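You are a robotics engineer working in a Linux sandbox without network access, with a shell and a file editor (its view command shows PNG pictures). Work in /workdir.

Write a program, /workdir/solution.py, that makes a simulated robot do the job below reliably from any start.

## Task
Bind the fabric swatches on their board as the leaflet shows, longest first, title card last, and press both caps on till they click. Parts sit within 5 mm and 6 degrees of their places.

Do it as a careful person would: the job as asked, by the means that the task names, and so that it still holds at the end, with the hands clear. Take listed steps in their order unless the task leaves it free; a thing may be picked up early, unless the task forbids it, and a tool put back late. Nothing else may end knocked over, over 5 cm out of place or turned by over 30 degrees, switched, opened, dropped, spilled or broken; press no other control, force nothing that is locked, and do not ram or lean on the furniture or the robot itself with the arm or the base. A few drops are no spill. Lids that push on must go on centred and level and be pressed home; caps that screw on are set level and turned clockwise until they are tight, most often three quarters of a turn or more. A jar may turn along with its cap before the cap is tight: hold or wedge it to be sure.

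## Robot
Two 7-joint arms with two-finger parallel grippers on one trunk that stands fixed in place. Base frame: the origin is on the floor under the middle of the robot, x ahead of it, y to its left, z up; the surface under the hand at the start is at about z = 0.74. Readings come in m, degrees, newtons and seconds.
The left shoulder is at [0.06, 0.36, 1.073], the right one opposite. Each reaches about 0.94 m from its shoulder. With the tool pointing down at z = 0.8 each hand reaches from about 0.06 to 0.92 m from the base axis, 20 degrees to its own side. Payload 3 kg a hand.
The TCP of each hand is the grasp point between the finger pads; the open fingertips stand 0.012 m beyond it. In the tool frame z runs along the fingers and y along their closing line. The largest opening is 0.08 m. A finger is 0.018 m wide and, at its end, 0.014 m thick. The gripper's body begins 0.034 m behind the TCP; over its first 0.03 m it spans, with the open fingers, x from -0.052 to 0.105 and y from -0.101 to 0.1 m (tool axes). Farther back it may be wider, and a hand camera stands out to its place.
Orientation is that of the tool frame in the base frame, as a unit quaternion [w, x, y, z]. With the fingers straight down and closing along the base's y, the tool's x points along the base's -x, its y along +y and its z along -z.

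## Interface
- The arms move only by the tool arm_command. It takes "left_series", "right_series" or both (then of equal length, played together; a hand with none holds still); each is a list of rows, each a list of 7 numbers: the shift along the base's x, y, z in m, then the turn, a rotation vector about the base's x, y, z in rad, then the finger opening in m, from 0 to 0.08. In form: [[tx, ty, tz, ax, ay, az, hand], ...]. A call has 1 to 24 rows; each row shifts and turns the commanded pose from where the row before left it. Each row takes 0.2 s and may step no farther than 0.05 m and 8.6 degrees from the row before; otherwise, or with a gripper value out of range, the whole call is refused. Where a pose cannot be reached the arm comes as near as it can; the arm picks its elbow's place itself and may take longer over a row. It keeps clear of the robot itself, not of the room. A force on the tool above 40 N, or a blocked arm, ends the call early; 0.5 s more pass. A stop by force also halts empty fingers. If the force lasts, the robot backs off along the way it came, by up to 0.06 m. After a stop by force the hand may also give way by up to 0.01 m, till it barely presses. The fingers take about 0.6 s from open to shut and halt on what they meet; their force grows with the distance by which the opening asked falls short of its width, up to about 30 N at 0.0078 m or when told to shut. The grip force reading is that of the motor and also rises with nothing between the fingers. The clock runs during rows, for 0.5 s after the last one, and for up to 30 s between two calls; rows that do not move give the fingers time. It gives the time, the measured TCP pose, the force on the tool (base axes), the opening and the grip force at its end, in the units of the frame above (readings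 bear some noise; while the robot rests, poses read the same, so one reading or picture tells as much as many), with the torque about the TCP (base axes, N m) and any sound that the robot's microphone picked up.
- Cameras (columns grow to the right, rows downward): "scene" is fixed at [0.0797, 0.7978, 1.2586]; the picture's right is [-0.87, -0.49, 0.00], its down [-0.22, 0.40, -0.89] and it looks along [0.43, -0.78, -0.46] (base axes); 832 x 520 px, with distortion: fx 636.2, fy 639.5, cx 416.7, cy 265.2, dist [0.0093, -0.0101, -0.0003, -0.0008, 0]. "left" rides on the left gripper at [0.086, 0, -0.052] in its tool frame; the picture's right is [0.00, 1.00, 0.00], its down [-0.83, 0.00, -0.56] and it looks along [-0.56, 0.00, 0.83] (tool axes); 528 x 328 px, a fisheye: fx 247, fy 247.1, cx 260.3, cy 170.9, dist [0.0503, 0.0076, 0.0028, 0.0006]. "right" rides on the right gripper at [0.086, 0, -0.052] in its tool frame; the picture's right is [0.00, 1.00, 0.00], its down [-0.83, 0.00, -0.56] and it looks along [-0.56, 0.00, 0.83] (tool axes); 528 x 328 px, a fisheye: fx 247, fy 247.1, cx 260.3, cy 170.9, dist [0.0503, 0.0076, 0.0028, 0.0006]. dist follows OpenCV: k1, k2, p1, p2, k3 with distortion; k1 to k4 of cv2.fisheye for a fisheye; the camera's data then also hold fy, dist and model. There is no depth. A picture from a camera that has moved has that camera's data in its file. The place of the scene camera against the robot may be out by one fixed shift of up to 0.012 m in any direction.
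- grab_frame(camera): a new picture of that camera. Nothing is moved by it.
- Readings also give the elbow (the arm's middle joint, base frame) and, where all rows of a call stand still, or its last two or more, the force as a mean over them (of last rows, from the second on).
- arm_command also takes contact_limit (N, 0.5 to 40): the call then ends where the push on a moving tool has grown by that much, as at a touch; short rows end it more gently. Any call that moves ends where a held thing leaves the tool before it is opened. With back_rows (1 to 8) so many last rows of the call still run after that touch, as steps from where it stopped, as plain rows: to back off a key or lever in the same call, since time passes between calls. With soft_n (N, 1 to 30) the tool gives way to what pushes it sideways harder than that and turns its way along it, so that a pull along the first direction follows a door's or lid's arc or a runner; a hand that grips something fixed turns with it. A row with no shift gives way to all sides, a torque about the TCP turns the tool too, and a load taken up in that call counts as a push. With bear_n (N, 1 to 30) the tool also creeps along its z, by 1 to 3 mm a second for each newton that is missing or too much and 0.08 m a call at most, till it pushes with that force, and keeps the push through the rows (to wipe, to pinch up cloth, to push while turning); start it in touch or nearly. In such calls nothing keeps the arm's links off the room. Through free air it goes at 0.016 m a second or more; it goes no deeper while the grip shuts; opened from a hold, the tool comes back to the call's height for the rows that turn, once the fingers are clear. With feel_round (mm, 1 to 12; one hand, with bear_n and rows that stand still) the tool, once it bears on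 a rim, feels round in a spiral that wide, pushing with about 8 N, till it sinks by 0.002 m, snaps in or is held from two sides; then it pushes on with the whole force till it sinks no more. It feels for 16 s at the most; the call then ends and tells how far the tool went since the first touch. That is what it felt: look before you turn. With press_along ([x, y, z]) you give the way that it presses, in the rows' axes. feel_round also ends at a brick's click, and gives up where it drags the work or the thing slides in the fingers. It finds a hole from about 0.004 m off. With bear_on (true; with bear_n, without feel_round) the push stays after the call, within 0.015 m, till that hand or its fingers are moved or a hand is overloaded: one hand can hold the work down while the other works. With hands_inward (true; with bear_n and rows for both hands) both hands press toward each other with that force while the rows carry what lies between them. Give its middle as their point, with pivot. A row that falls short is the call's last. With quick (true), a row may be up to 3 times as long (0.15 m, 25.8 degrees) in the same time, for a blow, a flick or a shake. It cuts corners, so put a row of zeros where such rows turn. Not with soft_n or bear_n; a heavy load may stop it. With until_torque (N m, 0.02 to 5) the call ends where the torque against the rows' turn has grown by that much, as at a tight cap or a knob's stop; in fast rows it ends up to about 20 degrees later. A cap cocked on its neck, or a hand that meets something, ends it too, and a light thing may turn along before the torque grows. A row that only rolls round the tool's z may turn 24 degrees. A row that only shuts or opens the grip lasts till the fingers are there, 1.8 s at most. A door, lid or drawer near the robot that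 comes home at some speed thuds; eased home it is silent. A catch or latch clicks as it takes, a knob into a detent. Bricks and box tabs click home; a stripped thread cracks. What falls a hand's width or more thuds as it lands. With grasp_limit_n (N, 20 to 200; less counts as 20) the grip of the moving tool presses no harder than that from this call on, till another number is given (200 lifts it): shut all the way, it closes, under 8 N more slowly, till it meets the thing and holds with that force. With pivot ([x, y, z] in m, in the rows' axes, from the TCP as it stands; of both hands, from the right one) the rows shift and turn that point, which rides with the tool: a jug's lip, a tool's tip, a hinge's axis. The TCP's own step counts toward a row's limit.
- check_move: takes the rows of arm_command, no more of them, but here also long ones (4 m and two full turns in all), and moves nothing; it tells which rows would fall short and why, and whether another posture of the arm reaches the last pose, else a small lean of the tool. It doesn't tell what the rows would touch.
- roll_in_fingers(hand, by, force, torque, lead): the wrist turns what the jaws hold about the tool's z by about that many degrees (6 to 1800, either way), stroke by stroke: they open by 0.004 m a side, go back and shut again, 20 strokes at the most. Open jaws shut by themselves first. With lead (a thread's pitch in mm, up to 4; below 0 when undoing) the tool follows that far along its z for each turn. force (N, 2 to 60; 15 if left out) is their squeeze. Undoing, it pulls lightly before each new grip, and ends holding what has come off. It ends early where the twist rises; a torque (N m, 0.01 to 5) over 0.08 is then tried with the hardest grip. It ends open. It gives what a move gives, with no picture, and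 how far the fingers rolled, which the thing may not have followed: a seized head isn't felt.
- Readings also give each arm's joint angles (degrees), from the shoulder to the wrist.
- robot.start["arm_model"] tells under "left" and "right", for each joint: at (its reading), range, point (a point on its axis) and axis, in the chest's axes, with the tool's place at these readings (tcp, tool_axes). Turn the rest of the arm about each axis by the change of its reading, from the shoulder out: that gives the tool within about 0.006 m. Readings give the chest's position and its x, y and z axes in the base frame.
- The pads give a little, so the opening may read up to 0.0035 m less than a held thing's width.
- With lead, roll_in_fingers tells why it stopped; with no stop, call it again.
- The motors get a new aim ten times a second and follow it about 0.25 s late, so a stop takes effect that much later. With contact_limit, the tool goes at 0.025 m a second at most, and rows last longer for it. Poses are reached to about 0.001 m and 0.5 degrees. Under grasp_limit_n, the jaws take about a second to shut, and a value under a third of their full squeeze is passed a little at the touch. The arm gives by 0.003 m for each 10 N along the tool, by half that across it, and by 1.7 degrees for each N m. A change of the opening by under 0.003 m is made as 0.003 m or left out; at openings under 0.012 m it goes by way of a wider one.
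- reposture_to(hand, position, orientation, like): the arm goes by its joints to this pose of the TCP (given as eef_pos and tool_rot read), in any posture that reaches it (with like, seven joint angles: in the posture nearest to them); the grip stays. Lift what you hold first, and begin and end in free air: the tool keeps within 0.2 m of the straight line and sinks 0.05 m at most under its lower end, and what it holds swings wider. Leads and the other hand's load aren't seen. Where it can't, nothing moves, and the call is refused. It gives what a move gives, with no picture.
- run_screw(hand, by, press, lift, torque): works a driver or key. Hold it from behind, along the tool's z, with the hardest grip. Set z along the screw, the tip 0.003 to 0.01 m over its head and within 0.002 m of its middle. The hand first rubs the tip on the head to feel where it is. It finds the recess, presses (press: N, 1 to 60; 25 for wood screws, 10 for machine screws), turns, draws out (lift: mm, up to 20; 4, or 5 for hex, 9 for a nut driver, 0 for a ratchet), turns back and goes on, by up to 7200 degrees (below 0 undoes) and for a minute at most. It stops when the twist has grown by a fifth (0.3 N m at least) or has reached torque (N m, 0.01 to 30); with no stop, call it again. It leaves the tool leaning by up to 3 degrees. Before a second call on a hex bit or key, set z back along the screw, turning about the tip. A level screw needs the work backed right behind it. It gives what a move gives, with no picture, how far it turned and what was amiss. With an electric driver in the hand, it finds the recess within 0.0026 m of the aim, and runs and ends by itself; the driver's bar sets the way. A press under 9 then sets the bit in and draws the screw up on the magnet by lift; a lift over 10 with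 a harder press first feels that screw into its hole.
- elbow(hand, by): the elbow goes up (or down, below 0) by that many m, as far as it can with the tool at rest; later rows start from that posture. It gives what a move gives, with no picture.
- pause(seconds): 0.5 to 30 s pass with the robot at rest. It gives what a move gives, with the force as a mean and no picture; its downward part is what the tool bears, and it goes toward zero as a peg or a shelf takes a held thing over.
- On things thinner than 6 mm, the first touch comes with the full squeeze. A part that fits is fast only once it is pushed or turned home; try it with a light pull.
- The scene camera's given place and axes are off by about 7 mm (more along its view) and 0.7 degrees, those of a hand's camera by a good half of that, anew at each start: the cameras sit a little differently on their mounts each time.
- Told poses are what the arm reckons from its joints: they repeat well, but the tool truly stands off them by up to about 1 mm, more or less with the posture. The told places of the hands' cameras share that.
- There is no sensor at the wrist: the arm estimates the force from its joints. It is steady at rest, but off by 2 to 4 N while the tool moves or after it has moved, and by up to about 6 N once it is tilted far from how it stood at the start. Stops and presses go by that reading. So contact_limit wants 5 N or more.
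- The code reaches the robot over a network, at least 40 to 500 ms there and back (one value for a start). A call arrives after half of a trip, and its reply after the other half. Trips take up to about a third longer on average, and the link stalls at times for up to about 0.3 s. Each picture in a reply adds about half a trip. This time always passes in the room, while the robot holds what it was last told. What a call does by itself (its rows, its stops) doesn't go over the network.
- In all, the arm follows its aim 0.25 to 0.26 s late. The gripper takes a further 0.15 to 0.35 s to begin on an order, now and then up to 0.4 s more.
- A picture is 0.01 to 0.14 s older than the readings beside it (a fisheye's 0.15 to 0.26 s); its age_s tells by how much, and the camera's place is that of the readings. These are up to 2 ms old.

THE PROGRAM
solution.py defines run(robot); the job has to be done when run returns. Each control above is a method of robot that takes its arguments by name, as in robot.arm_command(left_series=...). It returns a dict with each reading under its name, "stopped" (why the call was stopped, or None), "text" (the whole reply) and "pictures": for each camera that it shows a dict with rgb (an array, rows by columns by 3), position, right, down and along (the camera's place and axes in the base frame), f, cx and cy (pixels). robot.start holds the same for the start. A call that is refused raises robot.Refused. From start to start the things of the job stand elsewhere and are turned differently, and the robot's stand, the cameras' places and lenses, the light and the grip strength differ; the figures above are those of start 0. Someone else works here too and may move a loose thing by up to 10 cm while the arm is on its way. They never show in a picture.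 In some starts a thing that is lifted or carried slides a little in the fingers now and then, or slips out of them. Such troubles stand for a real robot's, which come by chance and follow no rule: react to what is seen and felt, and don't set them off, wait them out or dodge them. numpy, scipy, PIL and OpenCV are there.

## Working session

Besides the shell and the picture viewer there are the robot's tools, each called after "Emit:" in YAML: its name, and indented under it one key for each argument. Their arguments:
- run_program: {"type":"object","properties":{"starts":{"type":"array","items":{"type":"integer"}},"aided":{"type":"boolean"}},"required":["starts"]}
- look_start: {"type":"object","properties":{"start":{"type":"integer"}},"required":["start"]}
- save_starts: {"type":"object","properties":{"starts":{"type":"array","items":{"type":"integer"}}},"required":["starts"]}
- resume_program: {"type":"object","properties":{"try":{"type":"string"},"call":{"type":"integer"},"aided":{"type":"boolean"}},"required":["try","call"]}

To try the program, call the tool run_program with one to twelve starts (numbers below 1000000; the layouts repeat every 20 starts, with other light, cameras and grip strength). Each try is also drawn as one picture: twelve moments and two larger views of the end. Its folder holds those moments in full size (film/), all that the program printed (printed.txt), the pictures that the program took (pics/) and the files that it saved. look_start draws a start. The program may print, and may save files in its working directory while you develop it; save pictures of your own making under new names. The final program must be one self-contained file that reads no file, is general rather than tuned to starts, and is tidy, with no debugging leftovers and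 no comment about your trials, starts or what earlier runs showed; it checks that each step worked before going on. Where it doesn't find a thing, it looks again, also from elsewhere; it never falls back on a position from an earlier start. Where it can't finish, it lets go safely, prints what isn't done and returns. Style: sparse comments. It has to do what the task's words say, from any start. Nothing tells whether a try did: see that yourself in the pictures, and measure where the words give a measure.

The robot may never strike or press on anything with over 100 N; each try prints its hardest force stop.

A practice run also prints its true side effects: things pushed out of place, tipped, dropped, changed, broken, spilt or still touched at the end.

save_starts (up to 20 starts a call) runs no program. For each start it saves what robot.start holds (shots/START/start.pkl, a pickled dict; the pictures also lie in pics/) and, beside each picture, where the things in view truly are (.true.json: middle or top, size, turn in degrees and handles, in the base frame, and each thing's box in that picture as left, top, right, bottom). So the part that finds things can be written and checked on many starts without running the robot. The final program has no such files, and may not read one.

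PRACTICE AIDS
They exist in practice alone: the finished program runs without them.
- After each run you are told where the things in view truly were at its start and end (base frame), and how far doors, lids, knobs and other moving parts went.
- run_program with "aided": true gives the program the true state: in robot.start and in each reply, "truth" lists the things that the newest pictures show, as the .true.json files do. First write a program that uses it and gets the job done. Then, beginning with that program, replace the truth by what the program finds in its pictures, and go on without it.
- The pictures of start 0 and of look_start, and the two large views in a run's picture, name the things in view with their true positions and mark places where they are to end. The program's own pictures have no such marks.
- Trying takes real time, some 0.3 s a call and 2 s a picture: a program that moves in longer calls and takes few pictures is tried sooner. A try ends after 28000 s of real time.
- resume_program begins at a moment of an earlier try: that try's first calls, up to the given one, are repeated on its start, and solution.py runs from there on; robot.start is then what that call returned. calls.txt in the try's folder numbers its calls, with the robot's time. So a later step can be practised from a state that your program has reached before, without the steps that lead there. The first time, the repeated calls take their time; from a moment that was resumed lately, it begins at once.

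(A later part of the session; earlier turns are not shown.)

```bash
cd /workdir; cat dev/p5_hand.py dev/p1_head.py
```

```text
# ---------------------------------------------------------------- moving

LENS = np.array([0.086, 0, -0.052])
# Boxes round the hand's body, its camera and the wrist (tool frame).
BODY = np.array([[[-0.023, -0.103, -0.06], [0.023, 0.103, -0.035]],
                 [[-0.053, -0.02, -0.12], [0.033, 0.02, -0.049]],
                 [[-0.033, -0.103, -0.12], [0.033, 0.103, -0.06]],
                 [[0.072, -0.018, -0.09], [0.113, 0.018, -0.049]],
                 [[-0.06, -0.06, -0.25], [0.06, 0.06, -0.12]]])
BODY_CORNERS = np.vstack([lattice(*box.T) for box in BODY])


def posture(yaw, lean):
    """Tool axes with the camera toward yaw and the fingers leaning that way by lean (degrees)."""
    return turn(yaw, lean) * [1, -1, -1]


def lean_of(axes):
    return elevation(axes[:, 0])


def sight_angles(pose, points):
    """How far back from the tool's z the camera sees the points: its view begins at -4 degrees, the fingers at 48."""
    local = (points - pose[0]) @ pose[1] - LENS
    return np.degrees(np.arctan2(-local[:, 0], local[:, 2]))


def finger_depth(axes):
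    """How far the fingertips stand below the TCP."""
    return 0.012 * -axes[2, 2] + 0.009 * abs(axes[2, 0])


def landing(pose, openings, points):
    """How far above the pose the hand, coming down with any of the openings, meets the table or a point."""
    inner, outer = np.array(openings) / 2
    finger = np.array([[[-0.009, inner, -0.012], [0.009, outer + 0.014, 0.012]],
                       [[-0.011, inner + 0.003, -0.024], [0.011, outer + 0.021, -0.012]],
                       [[-0.012, inner + 0.006, -0.036], [0.012, outer + 0.028, -0.024]]])
    boxes = np.vstack([finger, finger * [1, -1, 1], BODY[:4]])
    up = np.where(abs(pose[1][2]) < 1e-6, 1e-6, pose[1][2])
    points = points[np.hypot(*(points - pose[0])[:, :2].T) < 0.14]
    times = (((points - pose[0]) @ pose[1]).T[None, None] - boxes[..., None]) / up[:, None]
    enter, leave = times.min(1).max(1), times.max(1).min(1)
    return float(np.max(leave[enter < leave], initial=TABLE - pose[0][2] - (boxes * up).min(1).sum(1).min()))


def strain(slack):
    return 2 * ramp(-slack, -0.035, 0) if slack > 2 * MM else np.inf


class Hand:
    def __init__(self, robot, name):
        self.robot, self.name = robot, name
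        self.side = 1 if name == "left" else -1
        self.shoulder = np.array(robot.start["chest position"]) + robot.start["arm_model"][name]["point"][0]
        self.camera = Camera()
        self.grip, self.held, self.released = 0.08, None, None
        self.leaflet, self.parked, self.heard = np.inf, False, ""
        self._read(robot.start)

    def _read(self, reply):
        w, x, y, z = reply[self.name + "_tool_rot"]
        self.tcp, self.axes = np.array(reply[self.name + "_eef_pos"]), Rotation.from_quat([x, y, z, w]).as_matrix()
        self.opening, self.stopped, self.reply = reply[self.name + "_opening"], reply.get("stopped"), reply
        if self.held and ("left the tool" in (self.stopped or "") or abs(self.opening - self.held.width) > 5 * MM):
            self._lose()
        self._listen(reply)

    def _lose(self):
        if self.held:
            self.released, self.held = self.load, None

    def _listen(self, reply):
        self.heard += "".join(line for line in reply["text"].splitlines() if line.startswith("heard"))

    @property
    def pose(self):
        return self.tcp, self.axes

    @property
    def load(self):
        """The held thing in the base frame."""
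        return self.held.carried_by(*self.pose)

    @property
    def wound_up(self):
        joints = self.reply[self.name + "_joint angles"]
        return abs(joints[0]) > 75 or abs(joints[2]) > 65 or abs(joints[4]) > 100

    def soles(self):
        """Points on level patches right under the fingertips."""
        level = patch(-0.018, 0.018, 0.006, -finger_depth(self.axes)) @ turn(self.winding(self.axes)).T
        aside = (self.opening / 2 + 0.007) * self.axes[:, 1]
        return self.tcp + np.vstack([level + aside, level - aside])

    def winding(self, axes):
        """The tool's heading, counted the way that this wrist can turn."""
        middle = 115 * self.side
        return middle + wrap(heading(axes[:, 1]) + 90 - middle)

    def slack(self, *poses):
        """Roughly how far the poses lie inside the arm's reach and the wrist's range, and in front of the leaflet."""
        spare = []
        for tcp, axes in poses:
            flange = tcp - 0.207 * axes[:, 2] - self.shoulder
            outward = flange - axes[:, 2] * (flange @ axes[:, 2])
            wrist = flange - 0.088 * outward / np.linalg.norm(outward)
            stretch = np.linalg.norm(wrist)
            forearm = elevation(wrist) - 12 - np.degrees(np.arccos(min(1, (stretch + 0.0476 / stretch) / 0.786)))
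            bend = 90 + forearm - np.degrees(np.arcsin(axes[:, 2] @ turn(heading(flange))[:, 0]))
            roll = self.side * (self.winding(axes) - heading(flange))
            body = tcp + BODY_CORNERS @ axes.T
            gap = self.leaflet + np.min(LEAFLET_SLOPE * (body[:, 2] - TABLE) - body[:, 0])
            spare += [0.719 - stretch, min(roll + 32, 295 - roll, max(bend + 6, 1)) * 3 * MM, 3 * gap + 6 * MM]
        return min(spare)

    def drawn_in(self, tcp, axes):
        """The pose, or the nearest one toward the shoulder that has some slack."""
        inward = turn(heading(self.shoulder - tcp))[:, 0]
        poses = [(tcp + pull * inward, axes) for pull in np.arange(0, 0.2, 0.01)]
        return max(poses, key=lambda pose: min(self.slack(pose), 0.01))

    def lookout(self, point, axes, height, slant=0.0):
        """The pose at that height from which the camera looks back at the point, about slant from straight down."""
        angle = np.radians(np.clip(lean_of(axes) + slant, 16, 36))
        ray, lens = axes @ [-np.sin(angle), 0, np.cos(angle)], axes @ LENS
        return point - lens - ray * (point[2] - height - lens[2]) / ray[2], axes

    def between(self, start, goal, shares):
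        (p, a), (q, b) = start, goal
        first, last = self.winding(a), self.winding(b)
        rest = twist(turn(-last) @ b @ a.T @ turn(first))
        return [(p + t * (q - p), turn(first + t * (last - first)) @ spin(t * rest) @ turn(-first) @ a) for t in shares]

    def rows(self, start, goal, step=0.035):
        (_, a), (_, b) = self.between(start, goal, (0, 0.1))
        angle = 10 * np.degrees(np.linalg.norm(twist(b @ a.T)))
        count = int(np.ceil(max(np.linalg.norm(goal[0] - start[0]) / step, angle / 7.0, 1)))
        poses = self.between(start, goal, np.linspace(0, 1, count + 1))
        return [[*(q - p), *twist(b @ a.T), self.grip] for (p, a), (q, b) in zip(poses, poses[1:])]

    def still(self, count):
        return [[0.0] * 6 + [self.grip]] * count

    def play(self, rows, **options):
        """Runs the rows; tells whether they ran to their end."""
        for i in range(0, len(rows), 24):
            series = {self.name + "_series": np.array(rows[i:i + 24], float).tolist()}
            self._read(self.robot.arm_command(**series, **options))
            self.parked = False
            if self.stopped or "out of reach" in self.reply["text"]:
                return False
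        return True

    def move(self, tcp, axes=None, step=0.035, **options):
        goal = np.array(tcp, float), self.axes if axes is None else axes
        done = self.play(self.rows(self.pose, goal, step) + self.still(1), **options)
        return done and np.linalg.norm(self.tcp - goal[0]) < 4 * MM

    def rise(self, z=CARRY):
        return self.tcp[2] > z or self.move(at_height(self.tcp, z))

    def lower(self, tcp, axes):
        """Goes down to the pose, slowly at the end, or till something is touched; tells whether it got there."""
        near = tcp + 4 * MM * UP, axes
        self.play(self.rows(self.pose, near) + self.rows(near, (tcp, axes), MM) + self.still(1), contact_limit=9)
        there = np.linalg.norm(self.tcp - tcp) < 2.5 * MM
        if self.stopped and there:
            self.move(self.tcp + 0.7 * MM * UP)
        return there

    def _via(self, start, goal):
        """A pose halfway, drawn toward the shoulder as far as the turn on the way needs."""
        (tcp, axes), = self.between(start, goal, [0.5])
        inward, enough = turn(heading(self.shoulder - tcp))[:, 0], min(self.slack(start, goal), 0.012)

        def slack(via):
            return min(enough, *(self.slack(*self.between(end, via, (0.3, 0.6, 0.99))) for end in (start, goal)))

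        return max(((tcp + pull * inward, axes) for pull in np.arange(0, 0.15, 0.02)), key=slack)

    def _hop(self, tcp, axes, height):
        start, over, rows = self.pose, (at_height(tcp, height), axes), []
        if self.tcp[2] < height - 3 * MM:
            start = at_height(self.tcp, height), self.axes
            rows += self.rows(self.pose, start) + self.still(1)
        via = self._via(start, over)
        rows += self.rows(start, via) + self.rows(via, over) + self.still(1)
        if tcp[2] < height:
            rows += self.rows(over, (tcp, axes)) + self.still(1)
        return self.play(rows) and (np.linalg.norm(self.tcp - tcp) < 3 * MM or self.move(tcp, axes))

    def travel(self, tcp, axes):
        """Goes over everything on the table to the pose; a wound-up arm is straightened on the way."""
        tcp, height = np.array(tcp, float), max(CARRY, tcp[2])
        if self._hop(tcp, axes, height):
            return True
        if self.stopped:
            return False
        self.park(straighten=True)
        return self._hop(tcp, axes, height)

    def park(self, straighten=False):
        if self.parked and not straighten:
            return
        tcp, axes = np.array([0.58, 0.44 * self.side, 0.92]), posture(35 * self.side, 5)
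        if not self._hop(tcp, axes, tcp[2]) or straighten or self.wound_up:
            x, y, z, w = Rotation.from_matrix(axes).as_quat()
            try:
                self._read(self.robot.reposture_to(hand=self.name, position=tcp.tolist(), orientation=[w, x, y, z],
                                                   like=[-9, 8, 0, 135, 0, 35, -150]))
            except self.robot.Refused:
                return
        self.parked = True

    def settle(self, tcp, axes):
        """Corrects the pose until the held thing stands where it should."""
        lever = self.held.place
        for gain in (1.0, 0.8, 0.6, 0.6, 0.5, 0.6, 0.5, 0.5):
            askew = twist(axes @ self.axes.T)
            miss = tcp + axes @ lever - self.tcp - self.axes @ lever
            if np.hypot(*miss[:2]) < 0.3 * MM and abs(miss[2]) < 1.2 * MM and np.linalg.norm(askew) < 0.012:
                return True
            askew = askew * (np.linalg.norm(askew) > 0.006)
            by = (miss - np.cross(askew, self.axes @ lever)) * gain
            if not self.play(self.rows(self.pose, (self.tcp + by, spin(askew * gain) @ self.axes))):
                return False
        return np.linalg.norm(miss) < 2 * MM

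    def set_grip(self, opening, **options):
        self._lose()
        self.grip = opening
        self.play(self.still(4), **options)

    def grasp(self, thing, force):
        """Shuts the fingers; tells whether they hold something of the thing's width, and opens them again if not."""
        opening = self.grip
        self.set_grip(0.0, grasp_limit_n=force)
        if abs(self.opening - thing.width) < 3.5 * MM:
            self.held = thing.held_by(*self.pose)
        else:
            self.set_grip(opening)
        return self.held is not None

    def look(self):
        reply = self.robot.grab_frame(camera=self.name)
        self._listen(reply)
        return View(reply["pictures"][self.name], self.camera, self.tcp, self.axes, self.opening)


"""Binds the fabric swatches on their board, longest first, title card last, and presses both caps on."""
import copy

import cv2
import numpy as np
from scipy.cluster.hierarchy import fclusterdata
from scipy.optimize import linear_sum_assignment
from scipy.spatial import cKDTree
from scipy.spatial.transform import Rotation

MM = 0.001
UP = np.array([0.0, 0.0, 1.0])
NOTHING = np.empty((0, 3))
TABLE = 0.74
CARRY = TABLE + 0.1
OPEN_TABLE, MID_TABLE = np.array([[0.40, -0.40], [0.72, 0.46]]), np.array([0.55, 0, TABLE])
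LEAFLET_SLOPE = 0.5

LENGTHS = np.array([168, 153, 138, 123, 108, 93, 78, 63]) * MM
TITLE = len(LENGTHS) - 1
WIDTH, THICK, HOLE_R, HOLE_GAP, MARGIN = 56 * MM, 5 * MM, 3.25 * MM, 32 * MM, 13 * MM
BACKING = 54.4 * MM
HOLES = np.array([[0, HOLE_GAP / 2, 0], [0, -HOLE_GAP / 2, 0]])
ON_REST, TOOTH_TOP, SPINE_TOP = TABLE + 16 * MM, TABLE + 11 * MM, TABLE + 5 * MM

BOARD_L, BOARD_W, BOARD_END = 195 * MM, 72 * MM, 30 * MM
BOARD_TOP, POST_TOP, POST_R = TABLE + 12 * MM, TABLE + 62 * MM, 2.25 * MM
WOOD, VIVID = np.array([0.27, -0.45]), 0.13

# A cap's profile as (height over its middle, radius), and the height of its middle when it is home.
CAP_R, CAP_H = 8.2 * MM, 16 * MM
CAP_PROFILE = np.array([(8.4, 2), (7.4, 5.5), (5.4, 8.15), (-7, 8.15), (-7.8, 7.3)]) * MM
CAP_HOME = TABLE + 60 * MM


def turn(yaw, pitch=0.0):
    """Frame whose x heads toward yaw and rises by pitch (degrees)."""
    (c, cp), (s, sp) = np.cos(np.radians([yaw, pitch])), np.sin(np.radians([yaw, pitch]))
    return np.array([[c * cp, -s, -c * sp], [s * cp, c, -s * sp], [sp, 0, cp]])


def heading(axis):
    return np.degrees(np.arctan2(axis[1], axis[0]))


def elevation(axis):
    return np.degrees(np.arctan2(axis[2], np.hypot(axis[0], axis[1])))


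def frame_along(axis):
    return turn(heading(axis), elevation(axis) - 90)


def wrap(angle):
    return (angle + 180) % 360 - 180


def spin(vector):
    return Rotation.from_rotvec(vector).as_matrix()


def at_height(p, z):
    return np.array([p[0], p[1], z])


def apart(a, b):
    return float(np.hypot(a[0] - b[0], a[1] - b[1]))


def lattice(xs, ys, zs=(0.0,)):
    return np.stack(np.meshgrid(xs, ys, zs, indexing="ij"), -1).reshape(-1, 3)


def patch(x0, x1, half_width, z, step=4 * MM):
    xs = np.linspace(x0, x1, int((x1 - x0) / step) + 2)
    return lattice(xs, np.linspace(-half_width, half_width, int(2 * half_width / step) + 2), [z])


def circle(count):
    angles = np.arange(count) * 2 * np.pi / count
    return np.stack([np.cos(angles), np.sin(angles), np.zeros(count)], 1)


def ramp(x, low, high):
    return np.clip((x - low) / (high - low), 0, 1)


def twist(matrix):
    return Rotation.from_matrix(matrix).as_rotvec()


def solve(matrix, values):
    return np.linalg.lstsq(matrix, values, rcond=None)[0]


class Thing:
    """A loose part with a pose, in the base frame or, while it is held, in the tool's."""

    face_down = False

    def __init__(self, place, axes):
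        self.place, self.axes, self.support = place, axes, 0.0

    @property
    def yaw(self):
        return heading(self.axes[:, 0])

    @property
    def tilt(self):
        return 90 - elevation(self.axes[:, 2])

    def points(self, local):
        return self.place + np.asarray(local) @ self.axes.T

    def moved(self, place, axes=None):
        twin = copy.copy(self)
        twin.place, twin.axes = place, self.axes if axes is None else axes
        return twin

    def held_by(self, tcp, axes):
        return self.moved((self.place - tcp) @ axes, axes.T @ self.axes)

    def carried_by(self, tcp, axes):
        return self.moved(tcp + axes @ self.place, axes @ self.axes)

    def tool_pose(self, place, axes):
        """Pose of the hand that brings this held thing to the given pose."""
        tool = axes @ self.axes.T
        return place - tool @ self.place, tool

    def gaps(self, points):
        """Level distances of the points from it; below 0 over and under it."""
        ways = circle(16) @ turn(self.yaw).T
        return (points @ ways.T - (self.corners() @ ways.T).max(0)).max(1)
```

```bash
cd /workdir; ls; ls tries 2>/dev/null | tail -8; sed -n 295,326p dev/p7_job.py; cat dev/gap.py dev/inject.py dev/dbg.py | head -220
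```

```text
dev
keep
pics
runs
shots
solution.py
start0
        def judge(hand, hold, back, opening, margin):
            low_edge = WIDTH / 2 * abs(hold[2, 1])
            above = min(2 * MM, 7 * MM - low_edge)
            tcp, axes = card.points([-back, 0, above]), card.axes @ hold
            cost = strain(hand.slack((tcp, axes), (at_height(tcp, CARRY), axes)))
            if cost == np.inf:
                return cost, None
            lift = max(0, landing((tcp, axes), (WIDTH - 2 * MM, opening + 2 * margin), around) + GAP)
            if finger_depth(hold) - low_edge - above - lift * card.axes[2, 2] < BITE:
                return np.inf, None
            held = card.held_by(tcp + lift * UP, axes)
            cost += lift / (1.5 * MM) * (1 + abs(back + MARGIN - card.length / 2) / 0.05)
            return cost + min(self.threading(hand, held, around)[0], DETOUR), (hand, held, opening)

        def awkwardness(flip, lean, back):
            if not card.face_down:
                return abs(lean - 20) / 30 + abs(back - 35 * MM) / 0.03 + 1.5 * (back < 0.02) + flip / 90
            ahead = card.length - MARGIN - back if flip else MARGIN + back
            return (47 - lean) / 5 + abs(ahead - 0.075) / 0.015

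        slope = elevation(card.axes[:, 1])
        rolls = [0] + [roll * np.sign(slope) for roll in (5, 10, 15, 20) if roll < abs(slope) + 2]
        leans = (47, 41) if card.face_down else (20, 27, 34, 41, 12, 4, -4, -12)
        backs = np.array([35, 29, 42, 49, 58, 68, 82, 100, 120, 140, 15, 0]) * MM
        openings = [(0, 0.072, 5 * MM), (0.5, 0.067, 4 * MM), (1.3, 0.063, 3 * MM), (3.5, 0.062, MM)]
        options = [(awkwardness(flip, lean, back) + tight + abs(roll) / 2 + 0.5 - hand.side * card.place[1],
                    hand, spin(np.radians([-roll, 0, 0])) @ posture(flip, lean), back, *opening)
                   for hand in self.hands for flip in (0, 180) for lean in leans for roll in rolls
                   for back in backs[backs < card.length - 0.021] for tight, *opening in openings]
        return self.cheapest(options, judge)[1]

    def pick_card(self, hand, held, opening):

_G={'done':set(),'teeth':None,'rng':None}
_lo=Scene.lay_out
def lay_out(self,cards,tints):
    _lo(self,cards,tints)
    _G['teeth']=[(c.points([MARGIN-c.length/2,0,0]),c.yaw) for c in cards]
Scene.lay_out=lay_out
_tc=Job.thread_card
def thread_card(self,hand):
    k=self.scene.bound; T=_G['teeth']
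    if _G['rng'] is None: _G['rng']=np.random.default_rng(int(np.asarray(hand.robot.start['pictures']['left']['rgb'],float).sum()))
    rng=_G['rng']
    gaps=[(i,j) for i in range(k+1) for j in range(i) if apart(T[i][0],T[j][0])<0.1 and apart(T[i][0],T[k][0])<0.2]
    if k>=4 and k not in _G['done'] and gaps and hand.held:
        _G['done'].add(k); self.regard_card(hand)
        i,j=gaps[rng.integers(len(gaps))]; f=turn(T[i][1]); off=rng.uniform(-0.035,0.035)
        mid=(T[i][0]+T[j][0])/2+f[:,0]*off
        tcp,axes=hand.held.tool_pose(at_height(mid,0.766)+f[:,0]*(hand.held.length/2-MARGIN),f)
        hand.travel(at_height(tcp,CARRY),axes)
        if not hand.held: return
        hand.move(tcp,axes,contact_limit=9)
        log('INJECTED GAP',k,round(off*1000)); hand.set_grip(0.068); hand.rise()
        return
    return _tc(self,hand)
Job.thread_card=thread_card
def _showshove(s,r,t):
    return r and '%s %s at %s hd %.0f lean %.0f step %s'%(r[0].name,'DRAW' if r[4] else 'PUSH',r1((r[1]-t.place)@turn(t.yaw)*1000),wrap(r[0].winding(r[2])-t.yaw),lean_of(r[2]),r1(r[3]@turn(t.yaw)*1000))+' z %.4f'%r[1][2]
trace(Job,'plan_shove',_showshove)
def fit_cap_on(self): raise Stuck('scenario over')
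Job.fit_cap_on=fit_cap_on


CHANCE=0.7
_rng=[None]; _doom={'at':None,'n':{}}
_grasp=Hand.grasp
def grasp(self,thing,force):
    r=_grasp(self,thing,force)
    if _rng[0] is None: _rng[0]=np.random.default_rng(int(abs(np.asarray(self.robot.start['pictures']['left']['rgb'],float).sum())))
    key=getattr(thing,'length','cap'); n=_doom['n'].get(key,0); _doom['at']=None
    if r and _rng[0].random()<(0.75 if key=='cap' else CHANCE) and n<(3 if key=='cap' else 1):
        _doom['n'][key]=n+1; _doom['at']=_rng[0].random(); _doom['calls']=0
    return r
Hand.grasp=grasp
_play2=Hand.play
def play2(self,rows,**o):
    if self.held and _doom['at'] is not None and not o:
        _doom['calls']+=1; u=_doom['at']
        if (_doom['calls']==1 and u<0.12) or (_doom['calls']==2 and u<0.92) or _doom['calls']==3:
            k=int(len(rows)*(_rng[0].random()*0.6 if _doom['calls']==1 else _rng[0].random())); _doom['at']=None
            w=self.held.width+0.012
            if k>20: _play2(self,rows[:k-3]); rows=rows[k-3:]; k=3
            rows=[list(r) for r in rows[:k+3]]+self.still(2)
            for r in rows[k:]: r[6]=w
            log('INJECTED DROP'); h=self.held; self.held=None
            _play2(self,rows); self.stopped='left the tool'; self.held=h; self._lose()
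            return False
    return _play2(self,rows,**o)
Hand.play=play2
FLIP=0.2
_bind=Job.bind_card
def bind_card(self):
    scene=self.scene; card=scene.card
    if _rng[0] is not None and _rng[0].random()<FLIP*(2 if card.title else 1):
        log('INJECTED FLIP')
        card.face_down=True; self.setbacks=0
        plan=self.plan_card()
        if plan:
            hand,held,opening=plan
            self.make_room(hand); hand.grip=opening
            tcp,axes=held.tool_pose(card.place,card.axes)
            hand.travel(at_height(tcp,0.83),axes); hand.move(tcp+0.028*UP); hand.lower(tcp,axes); _grasp(hand,card,20); hand.rise()
            _doom['at']=None; _doom['n'][card.length]=1
            self.put_down(hand); self.seek_card(hand.released.place)
        else: card.face_down=False
    return _bind(self)
Job.bind_card=bind_card


import pickle
def log(*a):
    print(*[np.round(x,4) if isinstance(x,(np.ndarray,float)) else x for x in a],file=open('log.txt','a'))
_play=Hand.play
def play(self,rows,**o):
    r=_play(self,rows,**o); L=self.reply; h=self.name
    snd=[l for l in L['text'].split('\n') if l.startswith('heard')]
    st=(L['stopped'] or '').split('): ')[-1][:45]
    log('  play',h[0],len(rows),o or '','->',L[h+'_eef_pos'],'hd %.0f ln %.0f'%(self.winding(self.axes),lean_of(self.axes)),'F',L[h+'_wrist_force'],'op',L[h+'_opening'],'t',L['t'],st and 'STOP '+st,snd or '',[l[:160] for l in L['text'].split('\n') if 'out of reach' in l] or '')
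    return r
Hand.play=play
COUNT=[0]; TRUTH=[None]
def look(self,name=''):
    r=self.robot.grab_frame(camera=self.name); self._listen(r)
    d={k:v for k,v in self.reply.items() if k!='pictures'}
    d['pic']=r['pictures'][self.name]; d['cam']=self.name; d['truth']=TRUTH[0]=r.get('truth'); d['error']=self.camera.error.copy(); d['gain']=self.camera.gain.copy()
    f='v%03d%s.pkl'%(COUNT[0],name); COUNT[0]+=1
    pickle.dump(d,open(f,'wb')); log('  look',f)
    v=View(d['pic'],self.camera,self.tcp,self.axes,self.opening); v.truth=d['truth']; v.name=f
    return v
Hand.look=look
def trace(cls,name,show=None):
    f=getattr(cls,name)
    def g(self,*a,**k):
        r=f(self,*a,**k)
        log(name.upper(),show(self,r,*a,**k) if show else r)
        return r
    setattr(cls,name,g)
def r1(x): return np.round(np.asarray(x,float),1).tolist()
def showheld(h):
    if not h: return None
    return 'pos %s lean %.1f roll %.1f yaw %.1f'%(r1(-h.place@h.axes*1000),lean_of(h.axes.T),np.degrees(h.axes[1,2]),np.degrees(h.axes[1,0]))
def showcard(c):
    s='DOWN '*int(c.face_down)+'at %s yaw %.0f pitch %.0f roll %.0f sup %.2f'%(r1(c.place*1000),c.yaw,elevation(c.axes[:,0]),elevation(c.axes[:,1]),c.support)
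    for t in TRUTH[0] or []:
        if t['name'] in('fabric swatch','title card') and abs(t['size'][1]-c.length)<0.003:
            s+=' | err %s true tilt %d'%(r1((c.points([MARGIN-c.length/2,0,-THICK/2])-t['centre'])*1000),t['tilt'])
    return s
def showcap(c):
    if not c: return None
    s='at %s dome %.0f/%.0f sup %.2f'%(r1(c.place*1000),heading(c.axes[:,2]),c.tilt,c.support)
    T=[t for t in TRUTH[0] or [] if 'cap' in t['name']]
    if T:
        t=min(T,key=lambda t:apart(t['centre'],c.place)); s+=' | err %s true tilt %d yaw %d'%(r1((c.place-t['centre'])*1000),t['tilt'],t['yaw'])
    return s
trace(Job,'calibrate',lambda s,r,h,v,a:(h.name,bool(r),np.round(np.degrees(h.camera.error[:3]),2).tolist(),r1(h.camera.error[3:]*1000)))
trace(Job,'plan_card',lambda s,r:'%d %s %s'%(s.scene.bound,r and '%s %s op %s'%(r[0].name,showheld(r[1]),r[2]),showcard(s.scene.card)))
trace(Job,'regard_card',lambda s,r,h:showheld(h.held))
trace(Job,'pick_card'); trace(Job,'thread_card',lambda s,r,h:'HELD' if h.held else ''); trace(Scene,'note_card_home')
trace(Job,'seek_card',lambda s,r,n:s.scene.bound<8 and showcard(s.scene.card)); trace(Job,'seek_board'); trace(Job,'shove')
_pd=Job.put_down
def put_down(self,hand):
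    if hand.held: log('PUT_DOWN')
    return _pd(self,hand)
Job.put_down=put_down
_park=Hand.park
def park(self,straighten=False):
    if straighten: log('STRAIGHTEN',self.name)
    return _park(self,straighten)
Hand.park=park
_fb=find_board
def find_board(v,c,k=False,known=None):
    b=_fb(v,c,k,known); log('  board',b and (r1(b.place*1000),r1(b.yaw),r1(apart(*b.tips)*1000),r1(rim_match(v,b,c)))); return b
trace(Job,'examine_cap',lambda s,r,c:showcap(r))
trace(Job,'plan_cap',lambda s,r,c:r and '%s hd %.0f lean %.0f op %s off %s'%(r[0].name,r[0].winding(r[2]),lean_of(r[2]),r[3],r1(r[1]*1000)))
trace(Job,'pick_cap')
trace(Job,'regard_cap',lambda s,r,h:h.held and r1(h.axes@h.held.place@turn(h.winding(h.axes))*1000))
trace(Job,'set_cap'); trace(Job,'press_cap')
_run=run
def run(robot):
    import traceback
    try: _run(robot)
    except Exception:
        log(traceback.format_exc()); raise
_tri=triangulate
def triangulate(views,cards):
    r=_tri(views,cards)
    for c in cards: log('   single',showcard(c))
    log('   STEREO',showcard(r)); return r
_fr=fit_rest
def fit_rest(views,rest):
    r=_fr(views,rest)
    if r is not rest: log('REST MOVED',r1(r.place*1000),r1(r.yaw),[(t['centre'],t['yaw']) for t in TRUTH[0] or [] if 'rest' in t['name'] and apart(t['centre'],r.place)<0.15])
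    return r
```

```bash
cd /workdir; ls runs | tail -8; grep -n "SHOVE" runs/039_start35/log.txt | head; n=$(grep -n "^SHOVE" runs/039_start35/log.txt | head -1 | cut -d: -f1); grep -n -B14 -A4 "^SHOVE" runs/039_start35/log.txt | cut -c1-220 | head -120
```

```text
038_start35
038_start7
039_start21
039_start26
039_start28
039_start33
039_start35
039_start37
382:SHOVE [0.6472 0.0408 0.7957]
601:SHOVE [0.6211 0.0681 0.7789]
626:SHOVE [0.4882 0.0374 0.7521]
687:SHOVE [0.4853 0.1177 0.7483]
874:SHOVE [0.5037 0.0371 0.7484]
368-  play l 9  -> [0.6163, 0.1638, 0.8352] hd -14 ln 12 F [-0.4, -0.4, 0.4] op 0.0684 t 471.3   
369-  look v091.pkl
370-   single at [640.5, 105.1, 795.0] yaw 140 pitch -0 roll 27 sup 0.98 | err [0.5, 0.7, 1.0] true tilt 28
371-   single at [638.9, 109.4, 788.9] yaw 136 pitch 2 roll 25 sup 0.85 | err [-2.9, 3.3, -6.3] true tilt 28
372-   single at [640.2, 105.2, 794.8] yaw 141 pitch -1 roll 29 sup 0.86 | err [0.4, 0.9, 1.4] true tilt 28
373-   STEREO at [640.7, 105.1, 795.7] yaw 140 pitch -0 roll 28 sup 0.94 | err [0.6, 0.7, 1.7] true tilt 28
374-SEEK_CARD at [640.7, 105.1, 795.7] yaw 140 pitch -0 roll 28 sup 0.94 | err [0.6, 0.7, 1.7] true tilt 28
375-PLAN_CARD 5 None at [640.7, 105.1, 795.7] yaw 140 pitch -0 roll 28 sup 0.94 | err [0.6, 0.7, 1.7] true tilt 28
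376-  play l 19  -> [0.6454, 0.1479, 0.8395] hd 95 ln -0 F [0.9, -0.2, 0.4] op 0.0 t 494.1   
377-  play l 2 {'contact_limit': 9} -> [0.645, 0.1475, 0.8066] hd 95 ln -0 F [-0.2, -0.4, -0.5] op 0.0 t 496.4   
378-  play l 7 {'contact_limit': 9} -> [0.6451, 0.1477, 0.7911] hd 95 ln -0 F [0.5, -0.3, -0.3] op 0.0 t 498.9   
379-  play l 11 {'contact_limit': 9} -> [0.6518, 0.0833, 0.7908] hd 95 ln -0 F [-0.7, -1.1, 0.0] op 0.0 t 502.5   
380-  play l 3  -> [0.6512, 0.0839, 0.8402] hd 95 ln -0 F [0.0, -1.7, -0.1] op 0.0 t 503.9   
381-  play l 4  -> [0.6513, 0.0838, 0.8401] hd 95 ln -0 F [0.0, -1.6, -0.2] op 0.0704 t 506.1   
382:SHOVE [0.6472 0.0408 0.7957]
383-  play l 22  -> [0.5886, 0.0606, 0.8901] hd -19 ln 20 F [0.7, -1.8, -2.0] op 0.0704 t 511.3   
384-  look v092.pkl
385-  board ([627.7, 99.1, 802.0], -174.7, 32.3, 0.6)
386-NOTE_CARD_HOME False
--
587-  play l 15  -> [0.5954, 0.0735, 0.834] hd -17 ln 12 F [-0.1, -0.5, 0.1] op 0.0684 t 801.1   
588-  look v138.pkl
589-  play l 7  -> [0.5989, 0.0153, 0.8356] hd -17 ln 12 F [0.7, -1.8, 0.9] op 0.0684 t 803.7   
590-  look v139.pkl
591-  play l 9  -> [0.6301, 0.1208, 0.8353] hd -17 ln 12 F [-0.9, -1.2, 1.8] op 0.0684 t 806.7   
592-  look v140.pkl
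593-SEEK_CARD at [647.9, 60.0, 778.9] yaw 163 pitch 6 roll 6 sup 0.57 | err [1.2, 0.4, 3.5] true tilt 45
594-PLAN_CARD 7 None at [647.9, 60.0, 778.9] yaw 163 pitch 6 roll 6 sup 0.57 | err [1.2, 0.4, 3.5] true tilt 45
595-  play l 29  -> [0.7103, 0.0398, 0.8396] hd 163 ln 0 F [0.3, -0.5, 0.4] op 0.0 t 844.5   
596-  play l 3 {'contact_limit': 9} -> [0.712, 0.0401, 0.7795] hd 163 ln -0 F [0.1, -0.3, 0.6] op 0.0 t 847.9   
597-  play l 7 {'contact_limit': 9} -> [0.7119, 0.0406, 0.7644] hd 163 ln -0 F [0.4, -0.3, 0.1] op 0.0 t 850.4   
598-  play l 5 {'contact_limit': 9} -> [0.6849, 0.0486, 0.7651] hd 163 ln -0 F [1.6, -0.9, 3.2] op 0.0 t 852.5   
599-  play l 4  -> [0.6848, 0.0488, 0.8391] hd 163 ln -0 F [-0.1, -1.6, 0.5] op 0.0 t 854.1   
600-  play l 4  -> [0.6848, 0.0489, 0.8389] hd 163 ln -0 F [-0.3, -1.6, 0.4] op 0.0704 t 856.4   
601:SHOVE [0.6211 0.0681 0.7789]
602-  play l 30  -> [0.5606, 0.0878, 0.8902] hd -17 ln 20 F [-0.3, -2.0, 0.6] op 0.0704 t 864.0   
603-  look v141.pkl
604-  board ([625.2, 100.2, 802.0], -176.0, 32.5, 0.4)
605-NOTE_CARD_HOME False
--
612-  look v144.pkl
613-   single at [626.7, 43.3, 751.7] yaw -177 pitch 0 roll -13 sup 0.98 | err [1.1, 0.7, 0.1] true tilt 14
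614-   single at [626.3, 43.3, 751.9] yaw -177 pitch 1 roll -15 sup 0.98 | err [0.7, 0.8, 0.1] true tilt 14
615-   single at [625.7, 42.5, 749.9] yaw -177 pitch -1 roll -12 sup 1.00 | err [0.2, 0.0, -1.4] true tilt 14
616-   STEREO at [626.6, 43.2, 752.1] yaw -177 pitch -0 roll -14 sup 0.98 | err [1.0, 0.6, 0.8] true tilt 14
617-SEEK_CARD at [626.6, 43.2, 752.1] yaw -177 pitch -0 roll -14 sup 0.98 | err [1.0, 0.6, 0.8] true tilt 14
618-PLAN_CARD 7 None at [626.6, 43.2, 752.1] yaw -177 pitch -0 roll -14 sup 0.98 | err [1.0, 0.6, 0.8] true tilt 14
619-  play l 15  -> [0.579, 0.4406, 0.9197] hd 35 ln 5 F [-0.3, -0.4, 0.4] op 0.0704 t 892.4   
620-  play r 17  -> [0.6974, 0.0466, 0.8392] hd -87 ln 0 F [-1.1, -1.9, 1.0] op 0.0 t 896.5   
621-  play r 4 {'contact_limit': 9} -> [0.6994, 0.0462, 0.7699] hd -87 ln 0 F [-0.8, -3.5, -0.7] op 0.0 t 900.4   
622-  play r 7 {'contact_limit': 9} -> [0.6988, 0.0464, 0.7542] hd -87 ln 0 F [-0.4, -1.6, -0.6] op 0.0 t 902.8   
623-  play r 21 {'contact_limit': 9} -> [0.5601, 0.0406, 0.7543] hd -87 ln 0 F [-1.3, -0.2, -0.6] op 0.0 t 909.4   
624-  play r 4  -> [0.5603, 0.0407, 0.8402] hd -87 ln 0 F [-2.0, -4.8, 0.5] op 0.0 t 911.0   
625-  play r 4  -> [0.5602, 0.0407, 0.8399] hd -88 ln 0 F [-1.9, -4.8, -0.2] op 0.07 t 913.2   
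626:SHOVE [0.4882 0.0374 0.7521]
627-  play r 19  -> [0.5796, -0.4399, 0.9196] hd -35 ln 5 F [-1.2, -1.3, -1.8] op 0.07 t 917.8   
628-  play l 13  -> [0.4352, 0.0632, 0.8897] hd -27 ln 12 F [-0.5, -0.8, 1.2] op 0.0704 t 921.3   
629-  look v145.pkl
630-  board ([542.3, 97.3, 802.0], 176.9, 32.3, 0.8)
--
673-  play l 33  -> [0.4567, 0.1331, 0.8349] hd -19 ln 4 F [1.0, -0.7, 0.1] op 0.068 t 981.3   
674-  look v156.pkl
675-  play l 7  -> [0.4569, 0.0758, 0.8352] hd -19 ln 4 F [1.0, -0.3, 0.1] op 0.068 t 983.9   
676-  look v157.pkl
677-  play l 9  -> [0.4925, 0.1799, 0.8351] hd -19 ln 4 F [0.3, -0.2, -0.1] op 0.068 t 986.9   
678-  look v158.pkl
679-EXAMINE_CAP at [504.6, 117.5, 748.3] dome -180/0 sup 0.68 | err [0.6, 0.5, 0.3] true tilt 0 yaw 72
680-PLAN_CAP None
681-  play l 33  -> [0.5046, 0.1164, 0.84] hd 180 ln 0 F [0.1, 0.3, -1.1] op 0.0002 t 1003.3   
682-  play l 3 {'contact_limit': 9} -> [0.504, 0.1181, 0.7843] hd 180 ln 0 F [-0.8, -0.1, 0.0] op 0.0002 t 1006.5   
683-  play l 13 {'contact_limit': 6} -> [0.505, 0.118, 0.7686] hd 180 ln 0 F [-0.8, -0.7, 0.0] op 0.0002 t 1009.6 STOP the force on the tool changed by as much as w  
684-  play l 6 {'bear_n': 6} -> [0.4853, 0.1177, 0.7684] hd 180 ln -0 F [2.0, -0.2, 4.4] op 0.0002 t 1011.6   
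685-  play l 4  -> [0.484, 0.1182, 0.8383] hd 180 ln 0 F [-0.1, -1.2, -0.3] op 0.0002 t 1013.1   
686-  play l 4  -> [0.4841, 0.1181, 0.8382] hd 180 ln 0 F [-0.2, -1.2, -0.3] op 0.07 t 1015.5   
687:SHOVE [0.4853 0.1177 0.7483]
688-  play l 33  -> [0.4809, 0.1183, 0.8596] hd -19 ln 12 F [0.4, -1.5, 0.4] op 0.07 t 1023.7   
689-  look v159.pkl
690-  board ([541.4, 96.7, 802.0], 176.6, 32.2, 0.7)
691-  play l 5  -> [0.4304, 0.1376, 0.8895] hd -20 ln 12 F [1.0, -1.0, 1.5] op 0.07 t 1026.0   
--
860-  board ([541.1, 96.1, 802.0], 172.0, 32.0, 0.7)
861-  play l 5  -> [0.5132, 0.0606, 0.8344] hd -22 ln 12 F [-0.8, -0.1, 1.3] op 0.034 t 1274.0   
862-  look v214.pkl
863-  play l 7  -> [0.511, 0.0026, 0.8356] hd -22 ln 12 F [-1.7, -0.4, 2.3] op 0.034 t 1276.6   
864-  look v215.pkl
865-  play l 9  -> [0.5531, 0.1047, 0.8352] hd -22 ln 12 F [-0.3, -0.7, 0.1] op 0.034 t 1279.6   
866-  look v216.pkl
867-EXAMINE_CAP at [571.6, 37.1, 748.4] dome -180/0 sup 0.85 | err [0.6, 0.1, 0.4] true tilt 0 yaw 94
868-  play l 21  -> [0.6009, 0.0359, 0.84] hd 90 ln -0 F [0.5, -0.8, 0.9] op 0.0 t 1287.7   
869-  play l 4 {'contact_limit': 9} -> [0.6019, 0.0371, 0.7685] hd 90 ln -0 F [-0.6, 0.1, 0.9] op 0.0 t 1291.5   
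870-  play l 7 {'contact_limit': 9} -> [0.6015, 0.0371, 0.7539] hd 90 ln 0 F [-0.6, -0.5, 0.4] op 0.0 t 1293.9   
871-  play l 11 {'contact_limit': 9} -> [0.5335, 0.0371, 0.7541] hd 90 ln 0 F [-1.0, -0.8, 1.8] op 0.0 t 1297.7   
872-  play l 4  -> [0.5335, 0.0371, 0.8401] hd 90 ln 0 F [-0.4, -0.1, -1.4] op 0.0 t 1299.3   
873-  play l 4  -> [0.5336, 0.0371, 0.84] hd 90 ln 0 F [-0.4, 0.0, -1.5] op 0.0698 t 1301.5   
874:SHOVE [0.5037 0.0371 0.7484]
875-  play l 19  -> [0.4811, 0.1176, 0.8605] hd -19 ln 12 F [-0.3, -0.9, 1.7] op 0.0698 t 1306.1   
876-  look v217.pkl
877-  board ([541.4, 96.4, 802.0], 172.0, 32.0, 0.7)
878-  play l 5  -> [0.4507, 0.0629, 0.8897] hd -26 ln 12 F [-1.4, 0.1, 0.9] op 0.0698 t 1308.4   
```

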